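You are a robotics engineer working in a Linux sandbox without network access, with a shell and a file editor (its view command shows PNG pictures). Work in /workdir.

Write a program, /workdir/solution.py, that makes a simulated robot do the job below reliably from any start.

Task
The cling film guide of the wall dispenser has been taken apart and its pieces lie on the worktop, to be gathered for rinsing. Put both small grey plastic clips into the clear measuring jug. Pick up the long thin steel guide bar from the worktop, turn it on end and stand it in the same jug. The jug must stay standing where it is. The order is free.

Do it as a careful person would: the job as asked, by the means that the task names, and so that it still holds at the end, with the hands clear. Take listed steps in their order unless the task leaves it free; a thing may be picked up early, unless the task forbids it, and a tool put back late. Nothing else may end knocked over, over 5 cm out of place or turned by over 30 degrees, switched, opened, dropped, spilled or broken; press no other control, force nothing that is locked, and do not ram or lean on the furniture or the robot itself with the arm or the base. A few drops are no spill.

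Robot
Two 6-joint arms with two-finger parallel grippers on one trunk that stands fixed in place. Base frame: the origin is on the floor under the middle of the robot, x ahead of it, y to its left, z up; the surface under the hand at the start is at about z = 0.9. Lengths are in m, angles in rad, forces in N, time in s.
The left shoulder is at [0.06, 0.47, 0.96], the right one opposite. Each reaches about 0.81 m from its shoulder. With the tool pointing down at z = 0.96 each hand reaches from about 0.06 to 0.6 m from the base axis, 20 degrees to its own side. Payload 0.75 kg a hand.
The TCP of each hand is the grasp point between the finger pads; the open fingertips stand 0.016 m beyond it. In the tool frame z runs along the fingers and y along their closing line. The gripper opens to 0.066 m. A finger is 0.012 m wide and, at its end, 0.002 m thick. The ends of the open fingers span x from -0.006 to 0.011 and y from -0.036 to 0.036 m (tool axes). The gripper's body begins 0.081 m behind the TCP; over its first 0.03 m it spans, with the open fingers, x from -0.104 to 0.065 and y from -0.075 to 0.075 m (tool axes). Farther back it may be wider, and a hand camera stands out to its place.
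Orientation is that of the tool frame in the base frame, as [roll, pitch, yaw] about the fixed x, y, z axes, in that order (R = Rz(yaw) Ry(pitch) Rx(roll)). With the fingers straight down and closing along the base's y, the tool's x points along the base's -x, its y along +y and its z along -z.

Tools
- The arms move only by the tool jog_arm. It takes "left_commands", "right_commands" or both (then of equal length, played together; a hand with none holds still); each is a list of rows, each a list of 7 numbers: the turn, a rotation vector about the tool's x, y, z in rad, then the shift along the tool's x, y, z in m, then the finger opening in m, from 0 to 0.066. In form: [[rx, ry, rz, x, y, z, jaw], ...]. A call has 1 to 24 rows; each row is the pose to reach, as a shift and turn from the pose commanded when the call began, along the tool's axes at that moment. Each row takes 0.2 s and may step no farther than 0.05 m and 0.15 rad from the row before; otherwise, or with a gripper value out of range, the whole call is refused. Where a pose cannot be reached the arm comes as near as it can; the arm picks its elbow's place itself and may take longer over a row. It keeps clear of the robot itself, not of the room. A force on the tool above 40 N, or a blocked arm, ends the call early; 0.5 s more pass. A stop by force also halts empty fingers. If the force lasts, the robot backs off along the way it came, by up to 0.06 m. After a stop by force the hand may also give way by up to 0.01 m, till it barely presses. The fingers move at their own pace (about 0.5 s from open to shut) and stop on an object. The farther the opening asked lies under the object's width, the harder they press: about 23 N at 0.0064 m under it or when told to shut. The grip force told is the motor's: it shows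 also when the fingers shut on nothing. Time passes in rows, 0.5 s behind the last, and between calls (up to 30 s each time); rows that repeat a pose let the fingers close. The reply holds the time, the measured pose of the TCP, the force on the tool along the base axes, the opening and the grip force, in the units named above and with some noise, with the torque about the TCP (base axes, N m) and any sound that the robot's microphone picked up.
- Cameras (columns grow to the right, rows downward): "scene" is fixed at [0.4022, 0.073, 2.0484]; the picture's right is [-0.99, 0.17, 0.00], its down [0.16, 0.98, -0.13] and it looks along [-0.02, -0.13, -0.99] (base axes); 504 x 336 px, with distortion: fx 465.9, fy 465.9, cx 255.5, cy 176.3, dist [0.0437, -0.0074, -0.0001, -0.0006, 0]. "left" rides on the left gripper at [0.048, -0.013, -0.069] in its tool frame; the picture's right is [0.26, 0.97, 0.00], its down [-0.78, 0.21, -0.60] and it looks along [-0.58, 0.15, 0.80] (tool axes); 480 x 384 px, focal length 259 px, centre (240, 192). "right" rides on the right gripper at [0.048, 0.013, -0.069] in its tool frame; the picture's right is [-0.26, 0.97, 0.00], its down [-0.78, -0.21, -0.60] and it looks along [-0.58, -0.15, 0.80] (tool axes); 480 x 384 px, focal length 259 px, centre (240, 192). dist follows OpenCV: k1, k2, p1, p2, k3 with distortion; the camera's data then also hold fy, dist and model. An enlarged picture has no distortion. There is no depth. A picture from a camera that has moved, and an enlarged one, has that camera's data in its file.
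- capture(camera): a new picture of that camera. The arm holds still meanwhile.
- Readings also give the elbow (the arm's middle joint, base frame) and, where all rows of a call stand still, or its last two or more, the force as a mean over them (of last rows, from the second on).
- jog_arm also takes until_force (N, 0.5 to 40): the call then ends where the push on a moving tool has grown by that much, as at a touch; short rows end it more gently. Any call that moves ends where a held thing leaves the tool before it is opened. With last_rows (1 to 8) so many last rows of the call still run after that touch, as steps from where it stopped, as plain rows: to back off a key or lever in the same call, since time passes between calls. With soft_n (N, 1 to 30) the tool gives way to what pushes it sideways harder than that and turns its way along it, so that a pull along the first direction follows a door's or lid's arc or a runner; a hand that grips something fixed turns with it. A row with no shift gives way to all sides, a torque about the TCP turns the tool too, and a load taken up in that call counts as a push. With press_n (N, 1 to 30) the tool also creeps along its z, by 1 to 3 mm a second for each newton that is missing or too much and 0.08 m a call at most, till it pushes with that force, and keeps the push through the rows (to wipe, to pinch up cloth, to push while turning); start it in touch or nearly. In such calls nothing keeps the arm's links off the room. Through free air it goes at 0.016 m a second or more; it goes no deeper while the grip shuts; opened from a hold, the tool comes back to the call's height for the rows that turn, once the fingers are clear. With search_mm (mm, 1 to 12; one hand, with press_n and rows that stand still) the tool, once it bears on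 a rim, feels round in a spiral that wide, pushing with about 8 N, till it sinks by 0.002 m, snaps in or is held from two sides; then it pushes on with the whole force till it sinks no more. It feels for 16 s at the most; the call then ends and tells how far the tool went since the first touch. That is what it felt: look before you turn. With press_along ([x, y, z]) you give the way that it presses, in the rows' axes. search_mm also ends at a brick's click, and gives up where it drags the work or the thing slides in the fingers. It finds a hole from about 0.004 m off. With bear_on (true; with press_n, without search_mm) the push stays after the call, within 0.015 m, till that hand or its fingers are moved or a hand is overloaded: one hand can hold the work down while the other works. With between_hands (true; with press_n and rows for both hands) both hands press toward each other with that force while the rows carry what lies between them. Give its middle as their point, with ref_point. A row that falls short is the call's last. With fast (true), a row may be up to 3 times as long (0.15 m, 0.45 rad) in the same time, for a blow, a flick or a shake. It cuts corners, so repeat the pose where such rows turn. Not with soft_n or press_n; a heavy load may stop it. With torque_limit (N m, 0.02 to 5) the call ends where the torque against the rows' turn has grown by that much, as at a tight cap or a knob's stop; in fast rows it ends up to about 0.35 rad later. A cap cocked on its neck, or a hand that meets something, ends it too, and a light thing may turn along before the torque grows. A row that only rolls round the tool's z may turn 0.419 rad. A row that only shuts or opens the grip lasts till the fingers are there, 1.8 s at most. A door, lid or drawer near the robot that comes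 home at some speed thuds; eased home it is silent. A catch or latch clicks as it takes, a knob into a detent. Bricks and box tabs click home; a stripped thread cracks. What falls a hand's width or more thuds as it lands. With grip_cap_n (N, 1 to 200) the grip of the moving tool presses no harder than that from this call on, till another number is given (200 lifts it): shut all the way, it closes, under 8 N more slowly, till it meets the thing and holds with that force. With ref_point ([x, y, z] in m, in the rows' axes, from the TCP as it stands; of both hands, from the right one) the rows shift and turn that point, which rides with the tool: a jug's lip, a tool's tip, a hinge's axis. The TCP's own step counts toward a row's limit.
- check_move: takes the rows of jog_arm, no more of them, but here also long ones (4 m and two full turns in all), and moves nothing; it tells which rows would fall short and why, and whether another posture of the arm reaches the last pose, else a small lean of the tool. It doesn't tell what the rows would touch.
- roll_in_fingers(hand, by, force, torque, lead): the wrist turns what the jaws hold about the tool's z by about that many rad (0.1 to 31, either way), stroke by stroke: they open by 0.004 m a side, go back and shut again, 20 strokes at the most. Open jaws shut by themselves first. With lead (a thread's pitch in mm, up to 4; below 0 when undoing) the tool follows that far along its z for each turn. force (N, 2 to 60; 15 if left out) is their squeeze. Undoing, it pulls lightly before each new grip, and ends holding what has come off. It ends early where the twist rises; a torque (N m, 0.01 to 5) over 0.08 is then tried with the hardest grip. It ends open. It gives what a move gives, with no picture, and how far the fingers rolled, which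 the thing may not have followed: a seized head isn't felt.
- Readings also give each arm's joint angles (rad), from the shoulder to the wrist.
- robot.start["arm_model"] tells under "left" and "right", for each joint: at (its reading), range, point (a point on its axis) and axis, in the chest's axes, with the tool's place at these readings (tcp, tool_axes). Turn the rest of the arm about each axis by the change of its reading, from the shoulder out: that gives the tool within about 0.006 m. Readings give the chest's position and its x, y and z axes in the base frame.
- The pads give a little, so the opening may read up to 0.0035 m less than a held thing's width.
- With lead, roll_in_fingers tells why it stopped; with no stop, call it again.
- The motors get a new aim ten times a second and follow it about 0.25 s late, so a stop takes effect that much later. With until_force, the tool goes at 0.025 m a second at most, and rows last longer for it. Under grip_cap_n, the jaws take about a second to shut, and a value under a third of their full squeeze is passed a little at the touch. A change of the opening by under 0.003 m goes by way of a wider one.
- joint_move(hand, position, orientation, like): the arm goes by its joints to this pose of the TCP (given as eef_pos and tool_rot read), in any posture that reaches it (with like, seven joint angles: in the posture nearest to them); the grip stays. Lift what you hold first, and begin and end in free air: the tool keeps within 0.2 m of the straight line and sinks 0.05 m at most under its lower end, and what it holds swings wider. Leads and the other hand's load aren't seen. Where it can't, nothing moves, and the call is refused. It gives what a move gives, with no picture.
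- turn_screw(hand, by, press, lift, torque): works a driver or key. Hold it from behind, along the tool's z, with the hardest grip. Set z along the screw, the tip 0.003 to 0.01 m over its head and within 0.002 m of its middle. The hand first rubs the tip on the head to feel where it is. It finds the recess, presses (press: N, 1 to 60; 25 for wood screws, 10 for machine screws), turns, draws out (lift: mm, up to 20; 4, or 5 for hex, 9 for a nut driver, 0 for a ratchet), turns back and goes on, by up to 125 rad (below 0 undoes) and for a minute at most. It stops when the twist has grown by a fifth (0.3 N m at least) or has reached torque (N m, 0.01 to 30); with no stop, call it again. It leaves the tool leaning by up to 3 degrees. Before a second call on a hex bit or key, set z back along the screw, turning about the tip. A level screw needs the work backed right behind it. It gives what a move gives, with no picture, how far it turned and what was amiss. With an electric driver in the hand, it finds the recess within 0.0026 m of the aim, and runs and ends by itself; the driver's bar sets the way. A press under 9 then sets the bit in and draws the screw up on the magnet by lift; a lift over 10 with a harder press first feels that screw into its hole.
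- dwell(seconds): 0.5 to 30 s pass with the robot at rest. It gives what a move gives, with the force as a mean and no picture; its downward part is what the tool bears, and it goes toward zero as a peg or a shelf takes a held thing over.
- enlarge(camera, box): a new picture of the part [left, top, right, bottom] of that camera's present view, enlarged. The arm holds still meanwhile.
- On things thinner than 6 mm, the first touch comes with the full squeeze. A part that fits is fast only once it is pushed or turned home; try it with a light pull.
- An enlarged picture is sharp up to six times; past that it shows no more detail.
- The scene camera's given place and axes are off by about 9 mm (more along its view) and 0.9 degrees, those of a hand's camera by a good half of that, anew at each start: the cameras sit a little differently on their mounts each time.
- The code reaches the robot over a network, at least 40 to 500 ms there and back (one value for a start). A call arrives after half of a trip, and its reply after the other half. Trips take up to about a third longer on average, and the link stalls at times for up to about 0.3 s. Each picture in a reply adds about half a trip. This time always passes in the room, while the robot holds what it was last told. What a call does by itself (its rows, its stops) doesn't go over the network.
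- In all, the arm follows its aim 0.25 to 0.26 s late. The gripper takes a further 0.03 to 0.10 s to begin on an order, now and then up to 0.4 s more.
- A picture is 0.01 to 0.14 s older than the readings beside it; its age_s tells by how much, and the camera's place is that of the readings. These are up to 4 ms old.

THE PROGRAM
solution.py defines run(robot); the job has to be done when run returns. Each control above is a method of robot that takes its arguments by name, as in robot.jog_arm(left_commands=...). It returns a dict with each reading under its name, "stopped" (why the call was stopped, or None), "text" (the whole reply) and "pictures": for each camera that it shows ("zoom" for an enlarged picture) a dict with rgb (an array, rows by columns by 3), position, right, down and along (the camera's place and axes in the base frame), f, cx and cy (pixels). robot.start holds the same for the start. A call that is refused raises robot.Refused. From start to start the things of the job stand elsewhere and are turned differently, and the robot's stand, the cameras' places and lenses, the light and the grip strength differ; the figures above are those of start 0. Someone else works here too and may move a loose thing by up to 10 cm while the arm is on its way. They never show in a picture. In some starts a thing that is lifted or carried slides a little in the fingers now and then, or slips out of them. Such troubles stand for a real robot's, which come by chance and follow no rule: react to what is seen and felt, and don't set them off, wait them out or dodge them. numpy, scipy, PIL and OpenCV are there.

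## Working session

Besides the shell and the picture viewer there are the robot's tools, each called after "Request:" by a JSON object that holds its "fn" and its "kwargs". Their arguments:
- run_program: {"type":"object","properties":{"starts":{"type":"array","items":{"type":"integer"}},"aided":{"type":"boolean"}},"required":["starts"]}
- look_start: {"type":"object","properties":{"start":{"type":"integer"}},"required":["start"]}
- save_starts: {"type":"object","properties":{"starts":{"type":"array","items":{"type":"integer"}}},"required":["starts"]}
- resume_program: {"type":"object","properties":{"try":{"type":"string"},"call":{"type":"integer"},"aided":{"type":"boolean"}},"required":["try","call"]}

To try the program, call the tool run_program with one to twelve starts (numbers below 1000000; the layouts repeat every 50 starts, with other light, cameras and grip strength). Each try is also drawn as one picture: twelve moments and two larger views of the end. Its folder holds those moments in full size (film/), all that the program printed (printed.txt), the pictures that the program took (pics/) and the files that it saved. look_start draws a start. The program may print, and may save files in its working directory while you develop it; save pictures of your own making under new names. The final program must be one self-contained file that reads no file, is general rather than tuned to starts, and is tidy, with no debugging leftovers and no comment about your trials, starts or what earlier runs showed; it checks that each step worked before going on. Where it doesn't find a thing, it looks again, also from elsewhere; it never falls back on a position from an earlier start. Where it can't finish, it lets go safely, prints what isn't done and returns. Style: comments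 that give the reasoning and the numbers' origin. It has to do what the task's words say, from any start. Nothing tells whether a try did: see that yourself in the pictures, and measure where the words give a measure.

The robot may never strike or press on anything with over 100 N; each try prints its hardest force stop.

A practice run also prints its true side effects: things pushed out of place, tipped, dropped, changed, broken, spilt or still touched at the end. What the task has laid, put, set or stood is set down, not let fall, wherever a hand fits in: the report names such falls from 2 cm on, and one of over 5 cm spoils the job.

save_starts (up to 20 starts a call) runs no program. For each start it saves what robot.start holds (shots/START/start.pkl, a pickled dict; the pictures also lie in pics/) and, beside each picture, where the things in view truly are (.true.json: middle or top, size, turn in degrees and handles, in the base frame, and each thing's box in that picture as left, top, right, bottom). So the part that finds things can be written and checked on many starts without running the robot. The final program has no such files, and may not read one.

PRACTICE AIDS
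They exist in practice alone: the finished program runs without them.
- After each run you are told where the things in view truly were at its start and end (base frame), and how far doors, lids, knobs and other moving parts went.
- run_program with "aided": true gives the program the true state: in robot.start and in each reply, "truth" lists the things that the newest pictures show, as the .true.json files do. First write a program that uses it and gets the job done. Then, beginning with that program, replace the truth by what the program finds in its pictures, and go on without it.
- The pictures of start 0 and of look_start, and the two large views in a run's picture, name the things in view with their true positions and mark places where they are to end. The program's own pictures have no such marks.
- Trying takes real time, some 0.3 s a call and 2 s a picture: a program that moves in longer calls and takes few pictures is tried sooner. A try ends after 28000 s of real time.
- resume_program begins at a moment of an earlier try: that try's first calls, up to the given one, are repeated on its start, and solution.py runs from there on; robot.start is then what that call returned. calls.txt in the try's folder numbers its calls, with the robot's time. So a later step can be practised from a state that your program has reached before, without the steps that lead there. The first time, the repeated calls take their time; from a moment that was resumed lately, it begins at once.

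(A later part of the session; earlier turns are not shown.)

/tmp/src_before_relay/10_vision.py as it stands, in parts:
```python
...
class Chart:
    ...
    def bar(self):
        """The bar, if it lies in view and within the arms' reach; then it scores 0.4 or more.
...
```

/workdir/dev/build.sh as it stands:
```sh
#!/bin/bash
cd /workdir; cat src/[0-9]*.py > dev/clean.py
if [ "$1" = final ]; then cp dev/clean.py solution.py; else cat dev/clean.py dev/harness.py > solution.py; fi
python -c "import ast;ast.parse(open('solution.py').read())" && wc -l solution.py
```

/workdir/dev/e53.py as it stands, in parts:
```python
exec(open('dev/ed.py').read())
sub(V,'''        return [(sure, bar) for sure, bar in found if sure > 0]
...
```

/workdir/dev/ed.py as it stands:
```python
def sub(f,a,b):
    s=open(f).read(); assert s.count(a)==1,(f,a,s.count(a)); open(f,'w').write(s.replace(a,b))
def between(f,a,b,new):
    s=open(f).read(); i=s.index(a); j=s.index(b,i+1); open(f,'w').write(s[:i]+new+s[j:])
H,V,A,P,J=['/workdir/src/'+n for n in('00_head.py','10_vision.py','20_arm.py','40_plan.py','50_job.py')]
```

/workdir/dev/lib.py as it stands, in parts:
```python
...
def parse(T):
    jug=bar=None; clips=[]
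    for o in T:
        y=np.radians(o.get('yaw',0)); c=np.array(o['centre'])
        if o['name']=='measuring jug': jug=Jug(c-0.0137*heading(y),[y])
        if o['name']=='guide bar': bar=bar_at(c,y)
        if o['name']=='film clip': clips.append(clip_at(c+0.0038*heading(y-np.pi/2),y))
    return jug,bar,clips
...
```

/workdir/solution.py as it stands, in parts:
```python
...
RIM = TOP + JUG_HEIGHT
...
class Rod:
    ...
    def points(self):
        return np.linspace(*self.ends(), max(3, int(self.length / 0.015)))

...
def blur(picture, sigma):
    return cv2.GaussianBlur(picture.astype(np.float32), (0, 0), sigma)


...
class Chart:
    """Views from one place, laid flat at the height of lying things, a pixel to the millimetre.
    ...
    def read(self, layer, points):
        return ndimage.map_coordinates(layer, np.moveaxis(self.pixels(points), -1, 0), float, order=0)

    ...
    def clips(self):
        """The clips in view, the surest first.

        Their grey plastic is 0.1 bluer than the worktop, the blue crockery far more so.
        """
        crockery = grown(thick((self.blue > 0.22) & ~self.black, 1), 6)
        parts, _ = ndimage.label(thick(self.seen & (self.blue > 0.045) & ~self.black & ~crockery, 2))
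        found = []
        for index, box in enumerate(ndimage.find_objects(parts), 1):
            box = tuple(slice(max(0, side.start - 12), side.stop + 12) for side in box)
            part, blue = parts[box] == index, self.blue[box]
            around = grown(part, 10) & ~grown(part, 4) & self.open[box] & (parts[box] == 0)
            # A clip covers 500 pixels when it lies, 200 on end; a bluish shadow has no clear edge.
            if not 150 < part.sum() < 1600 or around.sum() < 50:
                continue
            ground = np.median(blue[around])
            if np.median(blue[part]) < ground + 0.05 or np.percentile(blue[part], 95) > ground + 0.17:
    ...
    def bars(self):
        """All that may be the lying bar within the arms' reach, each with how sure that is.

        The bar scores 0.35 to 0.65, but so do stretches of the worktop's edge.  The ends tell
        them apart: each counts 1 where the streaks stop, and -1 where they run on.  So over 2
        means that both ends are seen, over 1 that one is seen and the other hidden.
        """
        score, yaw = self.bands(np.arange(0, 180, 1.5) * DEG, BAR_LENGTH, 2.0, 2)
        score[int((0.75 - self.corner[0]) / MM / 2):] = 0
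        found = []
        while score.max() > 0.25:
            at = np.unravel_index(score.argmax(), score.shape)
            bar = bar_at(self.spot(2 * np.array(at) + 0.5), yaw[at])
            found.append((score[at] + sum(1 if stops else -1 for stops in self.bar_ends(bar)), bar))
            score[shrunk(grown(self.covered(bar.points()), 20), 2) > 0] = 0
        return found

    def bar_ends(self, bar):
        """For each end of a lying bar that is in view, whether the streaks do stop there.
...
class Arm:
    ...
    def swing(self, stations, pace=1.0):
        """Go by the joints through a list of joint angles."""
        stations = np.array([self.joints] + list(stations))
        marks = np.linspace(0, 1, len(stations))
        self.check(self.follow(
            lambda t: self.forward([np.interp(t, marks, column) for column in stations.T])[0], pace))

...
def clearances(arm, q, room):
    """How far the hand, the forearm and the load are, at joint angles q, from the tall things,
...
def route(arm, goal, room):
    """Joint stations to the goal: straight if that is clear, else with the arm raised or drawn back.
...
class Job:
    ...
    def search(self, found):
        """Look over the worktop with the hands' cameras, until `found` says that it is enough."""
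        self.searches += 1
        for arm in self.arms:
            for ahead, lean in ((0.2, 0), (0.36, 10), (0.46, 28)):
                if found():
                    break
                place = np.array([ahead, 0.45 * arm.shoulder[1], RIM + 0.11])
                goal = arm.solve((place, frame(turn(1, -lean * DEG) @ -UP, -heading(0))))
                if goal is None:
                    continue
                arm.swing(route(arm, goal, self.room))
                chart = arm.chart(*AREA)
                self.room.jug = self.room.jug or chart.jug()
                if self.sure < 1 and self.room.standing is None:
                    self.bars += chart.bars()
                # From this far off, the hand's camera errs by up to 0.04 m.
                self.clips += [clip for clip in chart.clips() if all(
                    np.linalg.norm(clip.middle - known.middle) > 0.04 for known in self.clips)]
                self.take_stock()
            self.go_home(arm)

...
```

```bash
cd /workdir; cat > dev/e54.py <<'EOF'
exec(open('dev/ed.py').read())
sub(V,'''        means that both ends are seen, over 1 that one is seen and the other hidden.
''','''        means that both ends are seen, over 1 that one is seen and the other hidden.  Steel is
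        tinted by 0.035 at the most, the edges of wood and crockery by 0.12 and more.
''')
sub(V,'''        found = []
        while score.max() > 0.25:''','''        tint, found = blur(np.hypot(self.blue, self.green), 6), []
        while score.max() > 0.25:''')
sub(V,'''            found.append((score[at] + sum(1 if stops else -1 for stops in self.bar_ends(bar)), bar))
''','''            if self.read(tint, bar.points()).mean() < 0.08:
                found.append((score[at] + sum(1 if stops else -1 for stops in self.bar_ends(bar)), bar))
''')
sub(J,'''        """Look over the worktop with the hands' cameras, until `found` says that it is enough."""
''','''        """Look over the worktop with the hands' cameras, until `found` says that it is enough.

        Past the fingers, these four views of each hand together show all that the arms reach.
        """
''')
sub(J,'''            for ahead, lean in ((0.2, 0), (0.36, 10), (0.46, 28)):''','''            for ahead, aside, lean in ((0.26, 0.12, 10), (0.2, 0.12, 0), (0.38, 0.2, 0), (0.44, 0.2, 20)):''')
sub(J,'''np.array([ahead, 0.45 * arm.shoulder[1], RIM + 0.11])''','''np.array([ahead, aside * np.sign(arm.shoulder[1]), RIM + 0.11])''')
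sub(J,'''                if goal is None:
                    continue
                arm.swing(route(arm, goal, self.room))''','''                if goal is None or clearances(arm, goal, self.room)[0] < 0.045:
                    continue
                arm.swing(route(arm, goal, self.room))''')
EOF
python dev/e54.py; dev/build.sh; cat >> solution.py <<'EOF'

_bars=Chart.bars
def _faulty(ch):
    r=_bars(ch)
    return r if ch.eye[2]<1.6 else [(s,b) for s,b in r if s<1.5]        # the scene camera misses the bar
Chart.bars=_faulty
_clips=Chart.clips
Chart.clips=lambda ch:_clips(ch)[:0] if ch.eye[2]>1.6 and JOB.dropped_in==1 and JOB.disputed is None and JOB.searches<1 else _clips(ch)   # and the second clip
EOF
```

```text
1707 solution.py
```

Request:
{"fn": "run_program", "kwargs": {"starts": [1024,1026]}}

```text
start 1024: the program ran to its end; ended at 225 s after 168 calls; force stops 0; side effects: none; picture: runs/036_start1024/film.png
truly, at the start (base frame, m): film clip middle [0.259, 0.093, 0.907], turned -82.0 degrees; measuring jug middle [0.543, -0.067, 0.972], turned 23.0 degrees; film clip middle [0.265, -0.238, 0.907], turned 46.0 degrees; guide bar middle [0.367, 0.017, 0.907], turned -91.0 degrees; film clip's sprung half middle [0.272, -0.245, 0.908], turned to -6.0 degrees (shut -6.0, open 28.0); lid middle [0.59, 0.45, 0.959], turned -84.0 degrees; food box middle [0.59, 0.45, 0.93], turned -84.0 degrees; cherry tomato middle [0.594, -0.341, 0.922], turned -10.0 degrees; cherry tomato middle [0.61, -0.368, 0.922], turned -90.0 degrees; cereal bowl middle [0.61, -0.35, 0.934], turned -90.0 degrees; tomato middle [0.63, -0.56, 0.931], turned -90.0 degrees; side plate middle [0.62, -0.57, 0.91], turned -70.0 degrees; cherry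 tomato middle [0.626, -0.341, 0.922], turned -50.0 degrees; bread roll middle [0.59, 0.27, 0.923]
truly, at the end (base frame, m): film clip middle [0.537, -0.111, 0.912], turned 13.0 degrees; measuring jug middle [0.543, -0.068, 0.972], turned 23.0 degrees; guide bar middle [0.475, -0.056, 1.058], turned -17.0 degrees; lid middle [0.59, 0.45, 0.959], turned -84.0 degrees; food box middle [0.59, 0.45, 0.93], turned -84.0 degrees; cherry tomato middle [0.594, -0.341, 0.922], turned -10.0 degrees; cherry tomato middle [0.61, -0.368, 0.922], turned -90.0 degrees; cereal bowl middle [0.61, -0.35, 0.934], turned -90.0 degrees; tomato middle [0.63, -0.56, 0.931], turned -90.0 degrees; side plate middle [0.62, -0.57, 0.91], turned -70.0 degrees; bread roll middle [0.59, 0.27, 0.923]; cherry tomato middle [0.626, -0.341, 0.922], turned -50.0 degrees
truly, parts that move: film clip's sprung half turns from -6 (shut) to 28 (open) degrees: -6 at the start, -6 to -6 on the way, -6 at the end; film clip's sprung half turns from -6 (shut) to 28 (open) degrees: -6 at the start, -6 to -6 on the way, -6 at the end; film clip's sprung half turns from -6 (shut) to 28 (open) degrees: -6 at the start, -6 to -6 on the way, -6 at the end; top right kitchen unit drawer slides from 0 (shut) to 575 (open) mm: 0 at the start, 0 to 0 on the way, 0 at the end; second right kitchen unit drawer slides from 0 (shut) to 575 (open) mm: 0 at the start, 0 to 0 on the way, 0 at the end; film clip's sprung half turns from -6 (shut) to 28 (open) degrees: -6.1 at the start, -6.1 to -6.1 on the way, -6.1 at the end; film clip's sprung half turns from -6 (shut) to 28 (open) degrees: -6.1 at the start, -6.1 to -6.1 on the way, -6.1 at the end; film clip's sprung half turns from -6 (shut) to 28 (open) degrees: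 -6.1 at the start, -6.1 to -6.1 on the way, -6.1 at the end
setback: the bar has been moved
done: both clips and the bar are in the jug

start 1026: the program ran to its end; ended at 312 s after 193 calls; force stops 0; side effects: none; picture: runs/036_start1026/film.png
truly, at the start (base frame, m): film clip middle [0.291, 0.025, 0.907], turned 25.0 degrees; measuring jug middle [0.582, -0.049, 0.972], turned 82.0 degrees; film clip middle [0.33, -0.161, 0.907], turned 125.0 degrees; guide bar middle [0.437, -0.058, 0.907], turned 76.0 degrees; lid middle [0.64, 0.45, 0.959], turned -84.0 degrees; film clip's sprung half middle [0.338, -0.155, 0.908], turned to -6.0 degrees (shut -6.0, open 28.0); food box middle [0.64, 0.45, 0.93], turned -84.0 degrees; cherry tomato middle [0.644, -0.341, 0.922], turned -10.0 degrees; cherry tomato middle [0.66, -0.368, 0.922], turned -90.0 degrees; cereal bowl middle [0.66, -0.35, 0.934], turned -90.0 degrees
truly, at the end (base frame, m): measuring jug middle [0.581, -0.049, 0.972], turned 83.0 degrees; film clip middle [0.565, -0.068, 0.91], turned -30.0 degrees; guide bar middle [0.524, -0.078, 1.058], turned 14.0 degrees; lid middle [0.64, 0.45, 0.959], turned -84.0 degrees; food box middle [0.64, 0.45, 0.93], turned -84.0 degrees; cherry tomato middle [0.644, -0.341, 0.922], turned -10.0 degrees
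truly, parts that move: film clip's sprung half turns from -6 (shut) to 28 (open) degrees: -6 at the start, -6 to -6 on the way, -6 at the end; film clip's sprung half turns from -6 (shut) to 28 (open) degrees: -6 at the start, -6 to -6 on the way, -6 at the end; film clip's sprung half turns from -6 (shut) to 28 (open) degrees: -6 at the start, -6 to -6 on the way, -6 at the end; film clip's sprung half turns from -6 (shut) to 28 (open) degrees: -6.1 at the start, -6.1 to -6.1 on the way, -6.1 at the end; film clip's sprung half turns from -6 (shut) to 28 (open) degrees: -6.1 at the start, -6.1 to -6.1 on the way, -6.1 at the end; film clip's sprung half turns from -6 (shut) to 28 (open) degrees: -6.1 at the start, -6.1 to -6.1 on the way, -6.1 at the end; film clip's sprung half turns from -6 (shut) to 28 (open) degrees: -6.1 at the start, -6.1 to -6.1 on the way, -6.1 at the end; film clip's sprung half turns from -6 (shut) to 28 (open) degrees: -6.1 at the start, -6.1 to -6.1 on the way, -6.1 at the end
setback: the hand and the scene camera disagree about a clip's place
done: both clips and the bar are in the jug
```

```bash
cd /workdir; for d in runs/036*; do echo == $d; sed -n '/SEARCH/,$p' $d/notes.txt | grep -v "near score\|touch\|RECOVER\|take SETBACK" | cut -c1-110 | head -40; done
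```

```text
== runs/036_start1024
 45 SEARCH
 47   bars [(1.32, [349, 16]), (0.27, [726, -62])]
 50 TAKE clip right [242, 97] [  0. -22.   0.] 0.0 0.038 cost 1.5
 52   sight shift [10, -6] off(tool) [24, 9] h 91 ang 3
 55   sight shift [3, -1] off(tool) [-2, 3] h 30 ang 0
 58   sight shift [1, -1] off(tool) [-4, 4] h 6 ang 3
 62   width 0.0154
 62 PUT_IN_JUG
 75   ! heard: thud
 86   bars [(2.57, [373, 14]), (0.26, [680, -66])]
 86 SURVEY jug [529, -75] None bar [680, -66] None clips [] true [] shift [-13, -4] in 2 standing False
 86 SEARCH
 88   bars [(1.32, [349, 16]), (0.27, [726, -68])]
 89 TAKE bar right [349, 16] [180.  25.   0.] -0.03 0.038 cost 0.1
 91   sight shift [19, -2] off(tool) [-35, -17] h 90 ang 5
 94   sight shift [2, 0] off(tool) [0, -3] h 30 ang 1
 98   sight shift [1, 0] off(tool) [5, -2] h 8 ang 3
101 check_bar_ends SETBACK the bar has been moved
111   bars [(2.57, [373, 14]), (0.26, [680, -66])]
111 SURVEY jug [529, -75] None bar [680, -66] None clips [] true [] shift [-13, -4] in 2 standing False
111 SEARCH
113   bars [(1.32, [349, 16]), (0.29, [726, -68])]
114 TAKE bar left [349, 16] [ 0. 15.  0.] 0.03 0.038 cost 0.7
116   sight shift [15, 0] off(tool) [-25, 15] h 99 ang 1
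119   sight shift [5, 0] off(tool) [0, 5] h 30 ang 0
124   sight shift [-3, 0] off(tool) [1, 2] h 5 ang 2
131   width 0.0128
131 STAND_IN_JUG
142   foot seen off [-8, -6] 
169   bars [(0.48, [473, -68]), (0.26, [676, -66])]
169 SURVEY jug [529, -75] None bar None None clips [] true [] shift [-13, -4] in 2 standing True
== runs/036_start1026
 76 SEARCH
 78   bars [(1.28, [415, -72]), (0.26, [270, 234])]
 81 TAKE clip right [284, 12] [180.  12.   0.] 0.0 0.038 cost 0.4
 83   sight shift [8, 18] off(tool) [-34, 19] h 97 ang 3
 86   sight shift [0, -4] off(tool) [2, -2] h 30 ang 6
 90   sight shift [0, -1] off(tool) [6, -6] h 3 ang 6
 94   width 0.0151
 94 PUT_IN_JUG
111   ! heard: thud
124   bars [(2.49, [436, -55]), (0.29, [188, -334])]
124 SURVEY jug [575, -59] None bar [188, -334] None clips [] true [] shift [21, 7] in 2 standing False
124 SEARCH
126   bars [(-0.71, [421, -49])]
128   bars [(0.31, [724, -74])]
130   bars []
132   bars []
135   bars [(-1.69, [631, -90])]
137   bars [(-1.69, [620, -90])]
139   bars [(1.33, [442, -48])]
140 TAKE bar right [442, -48] [180.  25.   8.] -0.03 0.038 cost 1.0
142   sight shift [-1, 0] off(tool) [-35, -6] h 90 ang 2
145   sight shift [0, 0] off(tool) [1, 1] h 31 ang 1
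149   sight shift [0, 0] off(tool) [5, 4] h 8 ang 1
156   width 0.0126
156 STAND_IN_JUG
167   foot seen off [2, -2] 
194   bars [(0.29, [598, -64]), (0.26, [188, -334])]
194 SURVEY jug [574, -60] None bar None None clips [] true [] shift [21, 7] in 2 standing True
```

```bash
cd /workdir && cat dev/build.sh && dev/build.sh final && wc -l solution.py && awk 'length>118' solution.py | head && grep -n "print(" solution.py && python -m pyflakes solution.py; python -c "import ast;ast.parse(open('solution.py').read())"; cp solution.py dev/final_v4.py
```

```text
#!/bin/bash
cd /workdir; cat src/[0-9]*.py > dev/clean.py
if [ "$1" = final ]; then cp dev/clean.py solution.py; else cat dev/clean.py dev/harness.py > solution.py; fi
python -c "import ast;ast.parse(open('solution.py').read())" && wc -l solution.py
1612 solution.py
1612 solution.py
1143:                print("setback:", trouble)
1578:                    print("setback:", trouble)
1609:        print("setback:", trouble)
1612:    print("not done: " + "; ".join(left) if left else "done: both clips and the bar are in the jug")
python3.13: No module named pyflakes
```

```bash
cd /workdir && sed -n 1,520p solution.py
```

```text
"""Gather the two film clips and the guide bar in the measuring jug.

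The scene camera finds the things; the hand's own camera guides the last centimetres of each
grasp; the worktop and the jug's floor are found by touch.  The clips go first, because the
standing bar would be in the hand's way.  The scene is looked at afresh before every step, so a
thing that was moved, missed or lost on the way is simply fetched from where it then lies.

Lengths are in m, angles in rad, places in the base frame.
"""
from functools import lru_cache
from itertools import islice, product

import cv2
import numpy as np
from scipy import ndimage
from scipy.optimize import least_squares
from scipy.spatial.transform import Rotation

UP = np.array([0.0, 0.0, 1.0])
DEG, MM = np.pi / 180, 0.001
TOP = 0.9                                   # the worktop's height, from the task

# Sizes of the things, measured on the things themselves.
CLIP_LENGTH, CLIP_RADIUS = 0.030, 0.0082    # a tube, slit along its underside
BAR_LENGTH, BAR_RADIUS = 0.367, 0.007
JUG_HEIGHT, JUG_FLOOR = 0.145, 0.004        # of the rim and of the floor, over the worktop
JUG_FOOT, JUG_RIM = 0.044, 0.060            # outer radii
JUG_RING = 0.0402                           # radius of the dark line round its floor
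HANDLE = np.array([[0.060, 0, 0.125], [0.092, 0, 0.125], [0.092, 0, 0.045]])    # middle lines,
SPOUT = np.array([[0.060, 0, 0.130], [0.073, 0, 0.145]])                        # from the foot
CLUTTER = TOP + 0.07                        # the top of the bowls, boxes and fruit round about
RIM = TOP + JUG_HEIGHT
LYING = TOP + 0.007                         # height of the axis of a clip or bar that lies flat

# The hand, in its tool frame, from the robot's description.
JAW_OPEN = 0.066
TIP = np.array([0.001, 0.0, 0.016])         # the middle between the fingers' ends
PAD = np.array([0.001, 0.0, 0.008])         # where a lying thing's axis is, the tips being down

AREA = (0.14, -0.56), (0.90, 0.56)          # corners of what the arms can reach, and a little more


class Setback(Exception):
    """A step did not work; the job goes on with a fresh look at the scene."""


# ---------------------------------------------------------------- geometry

def unit(v):
    v = np.asarray(v, float)
    return v / np.linalg.norm(v)


def level(v):
    return np.array([v[0], v[1], 0.0])


def heading(angle):
    return np.array([np.cos(angle), np.sin(angle), 0.0])


def bearing(v):
    return float(np.arctan2(v[1], v[0]))


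def turn(axis, angle):
    """Rotation about the x, y or z axis (0, 1, 2)."""
    i, j = (axis + 1) % 3, (axis + 2) % 3
    m = np.eye(3)
    m[i, i] = m[j, j] = np.cos(angle)
    m[j, i] = np.sin(angle)
    m[i, j] = -m[j, i]
    return m


def frame(z, x):
    """Axes as columns: z as given, x as near to the given one as it can be."""
    z = unit(z)
    x = unit(x - (x @ z) * z)
    return np.column_stack([x, np.cross(z, x), z])


def turn_between(first, second):
    """Rotation vector from one orientation to another, in the axes of the first."""
    return Rotation.from_matrix(first.T @ second).as_rotvec()


def pose_between(first, second, part):
    rest = Rotation.from_rotvec(part * turn_between(first[1], second[1])).as_matrix()
    return first[0] + part * (second[0] - first[0]), first[1] @ rest


def shifted(pose, by):
    return pose[0] + by, pose[1]


def placed(points, pose):
    return pose[0] + points @ pose[1].T


def off_segment(points, a, b):
    """Distance of each point from the segment a-b."""
    d = np.subtract(b, a)
    t = np.clip((points - a) @ d / (d @ d), 0, 1)
    return np.linalg.norm(points - a - t[..., None] * d, axis=-1)


class Rod:
    """A clip or the bar: its middle, the direction of its axis, its length and radius."""

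    def __init__(self, middle, axis, length, radius):
        self.middle, self.axis = np.array(middle, float), unit(axis)
        self.length, self.radius = length, radius

    def ends(self):
        return self.middle - self.axis * self.length / 2, self.middle + self.axis * self.length / 2

    def points(self):
        return np.linspace(*self.ends(), max(3, int(self.length / 0.015)))

    def gap(self, points):
        return off_segment(points, *self.ends()) - self.radius

    def in_tool(self, pose):
        return Rod((self.middle - pose[0]) @ pose[1], self.axis @ pose[1], self.length, self.radius)

    def carried(self, pose):
        return Rod(pose[0] + pose[1] @ self.middle, pose[1] @ self.axis, self.length, self.radius)


def bar_at(middle, yaw):
    return Rod(middle, heading(yaw), BAR_LENGTH, BAR_RADIUS)


def bar_in(jug, azimuth, lean=32 * DEG, aside=0.0):
    """The bar leaning in the jug; with its foot at one wall it meets the rim at 32 degrees."""
    side = heading(azimuth)
    axis = side * np.sin(lean) + UP * np.cos(lean)
    foot = jug.foot + JUG_FLOOR * UP + (BAR_RADIUS - JUG_RING) * side + aside * np.cross(UP, side)
    return Rod(foot + axis * BAR_LENGTH / 2, axis, BAR_LENGTH, BAR_RADIUS)


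class Jug:
    """The jug: the foot of its axis, and the directions in which its handle may point."""

    def __init__(self, foot, handles):
        self.foot, self.handles = np.array([foot[0], foot[1], TOP]), np.array(handles)

    def gap(self, points):
        """Distance of each point from the wall, the handle and the spout opposite it."""
        rel = points - self.foot
        out, around = np.hypot(rel[:, 0], rel[:, 1]), np.arctan2(rel[:, 1], rel[:, 0])
        gaps = [off_segment(np.column_stack([out, rel[:, 2]]), (JUG_FOOT, 0.0), (JUG_RIM, JUG_HEIGHT))]
        facing = np.cos(around[:, None] - self.handles)
        for cosine, line, half_width in ((facing.max(axis=1), HANDLE, 0.01), (-facing.min(axis=1), SPOUT, 0.0)):
            local = np.column_stack([out * cosine, out * np.sqrt(1 - cosine ** 2), rel[:, 2]])
            gaps += [off_segment(local, a, b) - half_width for a, b in zip(line, line[1:])]
        return np.min(gaps, axis=0)


# ---------------------------------------------------------------- seeing

def blur(picture, sigma):
    return cv2.GaussianBlur(picture.astype(np.float32), (0, 0), sigma)


def disc(radius):
    return cv2.getStructuringElement(cv2.MORPH_ELLIPSE, (2 * radius + 1, 2 * radius + 1))


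def grown(mask, radius):
    return cv2.dilate(mask.astype(np.uint8), disc(radius)) > 0


def thick(mask, radius):
    """The parts of a mask that a disc of this radius fits in."""
    return cv2.morphologyEx(mask.astype(np.uint8), cv2.MORPH_OPEN, disc(radius)) > 0


def large(mask, area):
    """The connected parts of a mask that have at least this many pixels."""
    parts, _ = ndimage.label(mask)
    return mask & (np.bincount(parts.ravel())[parts] >= area)


def shrunk(picture, times):
    return cv2.resize(picture.astype(np.float32), None, fx=1 / times, fy=1 / times,
                      interpolation=cv2.INTER_AREA)


def spread(colours, known, sigma):
    """A smooth field through the known pixels, carried on over the others."""
    total = cv2.resize(blur(shrunk(np.dstack([colours * known[..., None], known]), 4), sigma / 4),
                       known.shape[::-1])
    return total[..., :3] / (total[..., 3:] + 1e-6)


def ringed(layer, radius):
    """How much higher the layer is on a thin ring round each pixel than on both sides of it."""
    off = np.abs(np.hypot(*np.mgrid[-50:51, -50:51]) - radius / MM)
    on, beside = np.exp(-off ** 2 / 2), np.exp(-(off - 4.5) ** 2 / 2)
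    return cv2.filter2D(np.float32(layer), -1, on / on.sum() - beside / beside.sum())


def cast(points, eye, height):
    """Where the rays from the eye through the points meet a level plane."""
    return eye + (points - eye) * (height - eye[2]) / (points[..., 2:] - eye[2])


def circle(radius, height, count=24):
    return np.array([heading(a) * radius + UP * height for a in np.arange(count) * 2 * np.pi / count])


class View:
    """A picture without distortion, and the camera that took it."""

    def __init__(self, picture):
        # As logarithms, brightness and colour cast are mere offsets; the 6 calms the grain in black.
        self.light = np.log(picture["rgb"].astype(np.float32) + 6)
        self.eye = np.array(picture["position"], float)
        self.axes = np.column_stack([picture["right"], picture["down"], picture["along"]])
        self.lens = np.array([[picture["f"], 0, picture["cx"] - 0.5],
                              [0, picture["f"], picture["cy"] - 0.5], [0, 0, 1]])

    def pixels(self, points):
        seen = (points - self.eye) @ self.axes @ self.lens.T
        return seen[..., :2] / seen[..., 2:]

    def flat(self, corner, shape):
        """The picture laid on the level plane through `corner`, and which part of that it covers."""
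        warp = self.lens @ self.axes.T @ np.column_stack([[0, MM, 0], [MM, 0, 0], corner - self.eye])
        how = dict(M=warp, dsize=shape[::-1], flags=cv2.INTER_LINEAR | cv2.WARP_INVERSE_MAP)
        ahead = warp[2, 0] * np.arange(shape[1]) + warp[2, 1] * np.arange(shape[0])[:, None] + warp[2, 2] > 0
        seen = cv2.warpPerspective(np.ones(self.light.shape[:2], np.float32), **how) > 0.5
        return cv2.warpPerspective(self.light, borderMode=cv2.BORDER_REPLICATE, **how), seen & ahead

    def fingertip(self, expected, way, radius):
        """The pixel of a black finger that lies farthest along `way` near the expected one.

        Returns None where the black runs on to the edge of the search, as before a dark ground.
        """
        grey = self.light.mean(axis=2)
        rows, columns = np.nonzero(large(thick(grey < np.percentile(grey, 80) - 0.7, 1), 3000))
        off = np.column_stack([columns, rows]) - expected
        off = off[np.linalg.norm(off, axis=1) < radius]
        if len(off) == 0:
            return None
        ahead = off @ unit(way)
        tip = off[ahead > ahead.max() - 1].mean(axis=0)
        return expected + tip + unit(way) if np.linalg.norm(tip) < 0.85 * radius else None


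class Chart:
    """Views from one place, laid flat at the height of lying things, a pixel to the millimetre.

    Rows run along x and columns along y.  Each pixel is told as its difference from the bare
    worktop there: `shade` in brightness, `blue` and `green` in tint (0.1 is a tenth).
    """

    def __init__(self, views, low, high):
        self.corner, self.eye = np.array([low[0], low[1], LYING]), views[0].eye
        shape = tuple(4 * int(round((high[i] - low[i]) / MM / 4)) for i in (0, 1))
        whole, self.seen = views[0].flat(self.corner, shape)
        light = whole.copy()
        for view in views[1:]:              # enlarged parts: each has an exposure of its own
            part, seen = view.flat(self.corner, shape)
            light[seen] = (part + spread(whole - part, seen & self.seen, 40))[seen]
        if not self.seen.any():
            raise Setback("the camera does not see the worktop")

        # The worktop is the commonest bright colour; then it is followed into light and shadow.
        smooth, colours = blur(light, 1.5), light[self.seen][::7]
        grey = colours.mean(axis=1)
        worktop = np.median(colours[grey >= np.percentile(grey, 85) - 0.5], axis=0)
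        for shade, tint, sigma in ((0.45, 0.13, 40), (0.12, 0.05, 30)):
            off = smooth - worktop
            bare = self.seen & (np.abs(off.mean(axis=2)) < shade) & (np.ptp(off, axis=2) < tint)
            worktop = worktop + spread(light - worktop, bare, sigma)
        self.shade = blur((light - worktop).mean(axis=2), 0.7)
        red, green, blue = cv2.split(blur(light - worktop, 1.0))
        self.blue, self.green = blue - (red + green) / 2, green - (red + blue) / 2
        # The robot is black, under half as bright as the worktop; nothing shows behind it.  The
        # inside of an upturned clip is as dark, but even two of them cover under 1000 pixels.
        self.black = large(thick(self.shade < -0.75, 2), 1000)
        self.open = self.seen & ~grown(self.black | ~self.seen, 3)

    def spot(self, pixels):
        return self.corner + np.insert(np.asarray(pixels, float) * MM, 2, 0, axis=-1)

    def pixels(self, points):
        return (cast(points, self.eye, LYING) - self.corner)[..., :2] / MM

    def read(self, layer, points):
        return ndimage.map_coordinates(layer, np.moveaxis(self.pixels(points), -1, 0), float, order=0)

    def slant(self, point):
        """The angle from the vertical at which a point is seen."""
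        return np.arccos(unit(self.eye - point)[2])

    def covered(self, points):
        """Mask of what a convex thing with these points hides."""
        mask = np.zeros(self.seen.shape, np.uint8)
        cv2.fillConvexPoly(mask, cv2.convexHull(self.pixels(points)[:, ::-1].round().astype(np.int32)), 1)
        return mask > 0

    # ---- clips

    def clips(self):
        """The clips in view, the surest first.

        Their grey plastic is 0.1 bluer than the worktop, the blue crockery far more so.
        """
        crockery = grown(thick((self.blue > 0.22) & ~self.black, 1), 6)
        parts, _ = ndimage.label(thick(self.seen & (self.blue > 0.045) & ~self.black & ~crockery, 2))
        found = []
        for index, box in enumerate(ndimage.find_objects(parts), 1):
            box = tuple(slice(max(0, side.start - 12), side.stop + 12) for side in box)
            part, blue = parts[box] == index, self.blue[box]
            around = grown(part, 10) & ~grown(part, 4) & self.open[box] & (parts[box] == 0)
            # A clip covers 500 pixels when it lies, 200 on end; a bluish shadow has no clear edge.
            if not 150 < part.sum() < 1600 or around.sum() < 50:
                continue
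            ground = np.median(blue[around])
            if np.median(blue[part]) < ground + 0.05 or np.percentile(blue[part], 95) > ground + 0.17:
                continue
            if np.percentile(self.shade[box][part], 25) > 0:    # a glint; grey is darker than the worktop
                continue
            points = self.spot(np.argwhere(part) + [box[0].start, box[1].start])
            fits = [self.fit_clip(points)]
            if fits[0][1] > 0.002 and part.sum() > 700:     # two that touch
                rel = points - points.mean(axis=0)
                side = rel @ np.linalg.svd(rel, full_matrices=False)[2][0] > 0
                fits = [self.fit_clip(points[half]) for half in (side, ~side)]
            found += fits
        # A whole clip fits its outline to 0.0015 m; where the view goes into its mouth, to 0.003 at
        # 45 degrees aslant and 0.0045 at 60.  One that is partly hidden fits worse.
        return [clip for clip, misfit in sorted(found, key=lambda fit: fit[1])
                if misfit < np.interp(self.slant(clip.middle) / DEG, (37, 40, 60), (0.0028, 0.004, 0.006))]

    def fit_clip(self, points):
        """The clip, lying or on end, whose outline reaches as far as these points; and the misfit."""
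        ways, middle = circle(1.0, 0.0), points.mean(axis=0)
        on_end = np.vstack([circle(CLIP_RADIUS, end * CLIP_LENGTH / 2) for end in (-1, 1)])
        lying = np.maximum(on_end[:, ::-1], [-1, -1, TOP - LYING])
        shapes = [(heading(yaw), lying @ turn(2, yaw).T) for yaw in np.arange(0, 180, 3) * DEG]
        shapes.append((UP, on_end + UP * (TOP + CLIP_LENGTH / 2 - LYING)))
        reach, fits = (points @ ways.T).max(axis=0), []
        for axis, shape in shapes:
            miss = reach - (cast(middle + shape, self.eye, LYING) @ ways.T).max(axis=0)
            shift = 2 * miss @ ways / len(ways)
            rest = miss - ways @ shift
            fits.append((Rod(middle + shift, axis, CLIP_LENGTH, CLIP_RADIUS),
                         rest.std() + 0.3 * abs(rest.mean()) + 0.0005 * axis[2]))
        return min(fits, key=lambda fit: fit[1])

    def clip_colour_in(self, jug):
        """Mask of the clips' colour on the jug's floor, a pixel to the millimetre about its foot.

        Through the wall, or looked at from its open side, a clip is only some 0.04 bluer.
        """
        grid = np.moveaxis(np.mgrid[-50:51, -50:51], 0, -1) * MM
        floor = np.linalg.norm(grid, axis=2) < JUG_FOOT + 0.003
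        blue = self.read(self.blue * self.open, jug.foot + np.insert(grid, 2, JUG_FLOOR + CLIP_RADIUS, axis=2))
        return floor & thick(blue > np.percentile(blue[floor], 40) + 0.025, 1)

    # ---- jug

    def jug(self):
        """The jug, by the thin dark ring round its floor, or None.

        The ring is 0.2 darker than its sides, the worktop's speckles far less; a whole ring
        scores 0.1, and nothing else over 0.035.  Round fruit has an edge as well, but is coloured.
        The camera's errors of height and lens change its size by up to 3 per cent.
        """
        line = np.minimum(cv2.morphologyEx(self.shade, cv2.MORPH_BLACKHAT, disc(3)), 0.15) * self.open
        plain = cv2.blur(np.float32(np.hypot(self.blue, self.green) > 0.25), (61, 61)) < 0.2
        score = np.max([ringed(line, JUG_RING * size) for size in np.linspace(0.95, 1.05, 6)], axis=0) * plain
        best = np.unravel_index(score.argmax(), score.shape)
        shown = self.read(self.open, self.spot(best) + circle(JUG_RING, 0.0)).mean()
        if score[best] < max(0.035, 0.05 * shown):
            return None
        foot = level(cast(self.spot(best), self.eye, TOP + JUG_FLOOR / 2)) + TOP * UP
        return Jug(foot, self.handles(foot))

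    def behind_jug(self, foot):
        return self.covered(foot + np.vstack([circle(JUG_FOOT, 0.0), circle(JUG_RIM, JUG_HEIGHT)]))

    def handles(self, foot):
        """The directions in which the handle may point: its clear plastic is 0.012 greener than
        what lies beside it.  Where it would be hidden, the picture speaks neither for nor against.
        """
        plain = self.open & ~grown(self.behind_jug(foot), 4) & (np.abs(self.green) < 0.03)
        line = np.vstack([np.linspace(a, b, 12) for a, b in zip(HANDLE, HANDLE[1:])])
        angles = np.arange(0, 360, 6) * DEG
        points = np.array([[foot + line @ turn(2, angle + side * DEG).T for side in (0, -20, 20)]
                           for angle in angles])
        shown, green = self.read(plain, points) > 0.99, self.read(blur(self.green, 2), points)
        beside = (green * shown)[:, 1:].sum(axis=1) / np.maximum(1, shown[:, 1:].sum(axis=1))
        votes = (np.clip(green[:, 0] - beside, 0, 0.01) - 0.004) * shown[:, 0]
        score = votes.sum(axis=1)
        return angles[score > score.max() - 0.025]

    # ---- bar

    def streaks(self):
        """The direction of the streaks at each pixel, as a complex number at twice their angle.

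        Steel mirrors the room as streaks along its length.  With the angle doubled, both sides
        of a streak add up, while the worktop's speckles cancel.
        """
        slope = (cv2.Sobel(self.shade, -1, 0, 1) + 1j * cv2.Sobel(self.shade, -1, 1, 0)) / 8
        size = np.abs(slope) + 1e-9
        return -np.minimum(size / 0.05, 1) * (slope / size) ** 2 * self.open

    def bands(self, yaws, length, ends, step):
        """How well a streaky band as wide as the bar fits round each point, and at which yaw.

        Streaks beside the band (the foil roll, the drawers' handles) count against it, and with
        `ends` also those that run on past it.  The points are `step` pixels apart.
        """
        streaks = self.streaks()
        cosine, sine = shrunk(streaks.real, step), shrunk(streaks.imag, step)
        half = int((length / 2 + 0.045) / MM / step)
        x, y = np.mgrid[-half:half + 1, -half:half + 1] * MM * step
        best, best_yaw = np.zeros(cosine.shape), np.zeros(cosine.shape)
        for yaw in yaws:
            along, across = np.abs(x * np.cos(yaw) + y * np.sin(yaw)), np.abs(y * np.cos(yaw) - x * np.sin(yaw))
            strip = np.clip((0.011 - across) / 0.006, 0, 1)
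            inside, past = strip * (along < length / 2), strip * (np.abs(along - length / 2 - 0.022) < 0.02)
            beside = (np.abs(across - 0.023) < 0.007) & (along < length / 2)
            kernel = (inside - ends * past) / inside.sum() - 1.5 * beside / beside.sum()
            score = cv2.filter2D(cosine * np.cos(2 * yaw) + sine * np.sin(2 * yaw), -1, kernel,
                                 borderType=cv2.BORDER_CONSTANT)
            best, best_yaw = np.maximum(best, score), np.where(score > best, yaw, best_yaw)
        return best, best_yaw

    def bars(self):
        """All that may be the lying bar within the arms' reach, each with how sure that is.

        The bar scores 0.35 to 0.65, but so do stretches of the worktop's edge.  The ends tell
        them apart: each counts 1 where the streaks stop, and -1 where they run on.  So over 2
        means that both ends are seen, over 1 that one is seen and the other hidden.  Steel is
        tinted by 0.035 at the most, the edges of wood and crockery by 0.12 and more.
        """
        score, yaw = self.bands(np.arange(0, 180, 1.5) * DEG, BAR_LENGTH, 2.0, 2)
        score[int((0.75 - self.corner[0]) / MM / 2):] = 0
        tint, found = blur(np.hypot(self.blue, self.green), 6), []
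        while score.max() > 0.25:
            at = np.unravel_index(score.argmax(), score.shape)
            bar = bar_at(self.spot(2 * np.array(at) + 0.5), yaw[at])
            if self.read(tint, bar.points()).mean() < 0.08:
                found.append((score[at] + sum(1 if stops else -1 for stops in self.bar_ends(bar)), bar))
            score[shrunk(grown(self.covered(bar.points()), 20), 2) > 0] = 0
        return found

    def bar_ends(self, bar):
        """For each end of a lying bar that is in view, whether the streaks do stop there.

        At a true end they drop by 0.45 or more; 0.03 m off it, by 0.15 at most.
        """
        along = (self.streaks() * np.exp(-2j * bearing(bar.axis))).real
        patch = np.array([bar.axis * a + np.cross(UP, bar.axis) * b for a, b in
                          product(np.arange(-10, 11) * MM, np.arange(-8, 9) * MM)])
        stops = []
        for way in (-bar.axis, bar.axis):
            inside, past = (bar.middle + way * (BAR_LENGTH / 2 + out) + patch for out in (-0.016, 0.016))
            if self.read(self.open, np.vstack([inside, past])).mean() > 0.9:
                stops.append(self.read(along, inside).mean() - max(0, self.read(along, past).mean()) > 0.25)
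        return stops

    def bar_near(self, bar, point):
        """The bar as a hand sees it: a stretch near `point` tells its side and yaw, or None."""
        x, y = np.ogrid[:self.seen.shape[0], :self.seen.shape[1]]
        row, column = self.pixels(point)
        yaws = bearing(bar.axis) + np.arange(-18, 19) * DEG
        score, yaw = self.bands(yaws, 0.14, 0.0, 1)
        score *= np.hypot(x - row, y - column) < 55
        if score.max() < 0.25:
            return None
        at = np.unravel_index(score.argmax(), score.shape)
        middle, axis = self.spot(at), heading(yaw[at])
        return bar_at(middle + axis * ((point - middle) @ axis + (bar.middle - point) @ bar.axis), yaw[at])

    def changed(self, earlier, near):
        """How surely (0 to 1) each pixel near a point shows a thing that the earlier chart lacks.

        Upright, the bar mirrors the worktop and hardly stands out.  But the worktop's speckles
        cancel between two pictures, down to the camera's grain, except where it hides them: there
        three times as much is left, and more.  Only fine detail counts, as shadows are soft.
        """
        both = self.open & earlier.open
        step = self.shade - earlier.shade
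        fine = blur(np.abs(step - blur(step, 2.5)), 1.7) + 1e-4
        grain = np.percentile(fine[self.covered(near + circle(0.08, 0.0))], 30)
        return np.where(both, np.clip(np.log2(fine / grain / 1.8), 0, 1), 0.5)

    def bare(self, jug):
        """Distance of each pixel from anything but bare worktop."""
        busy = ~self.open | (np.abs(blur(self.shade, 1.5)) > 0.15) | self.covered(jug.foot + circle(JUG_FOOT, 0.0))
        return ndimage.distance_transform_edt(~busy) * MM

    def held_foot(self, bar, jug, earlier):
        """Where the foot of the held bar is, taking its height as expected; None if unseen.

        It is sought as the round end of a band of changed pixels that comes from the hand.  Only
        bare worktop has a vote: where there is contrast, the arm's shadow makes changes too.
        """
        foot = bar.ends()[0]
        at = self.pixels(foot)
        radius = BAR_RADIUS / MM * (self.eye[2] - LYING) / (self.eye[2] - foot[2])
        toward = self.pixels(bar.middle) - at
        bare = earlier.bare(jug)
        vote = (2 * self.changed(earlier, foot) - 1) * (bare > 0.004)
        grid = np.moveaxis(np.mgrid[-50:51, -50:51], 0, -1).astype(float)
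        x, y = np.ogrid[:vote.shape[0], :vote.shape[1]]
        off = np.hypot(x - at[0], y - at[1])
        best = 0.0, None
        for angle in bearing(toward) + np.linspace(-1, 1, 13) * np.arctan2(50, np.linalg.norm(toward)):
            way = heading(angle)[:2]
            out = off_segment(grid, np.zeros(2), 40 * way) - radius - 2
```

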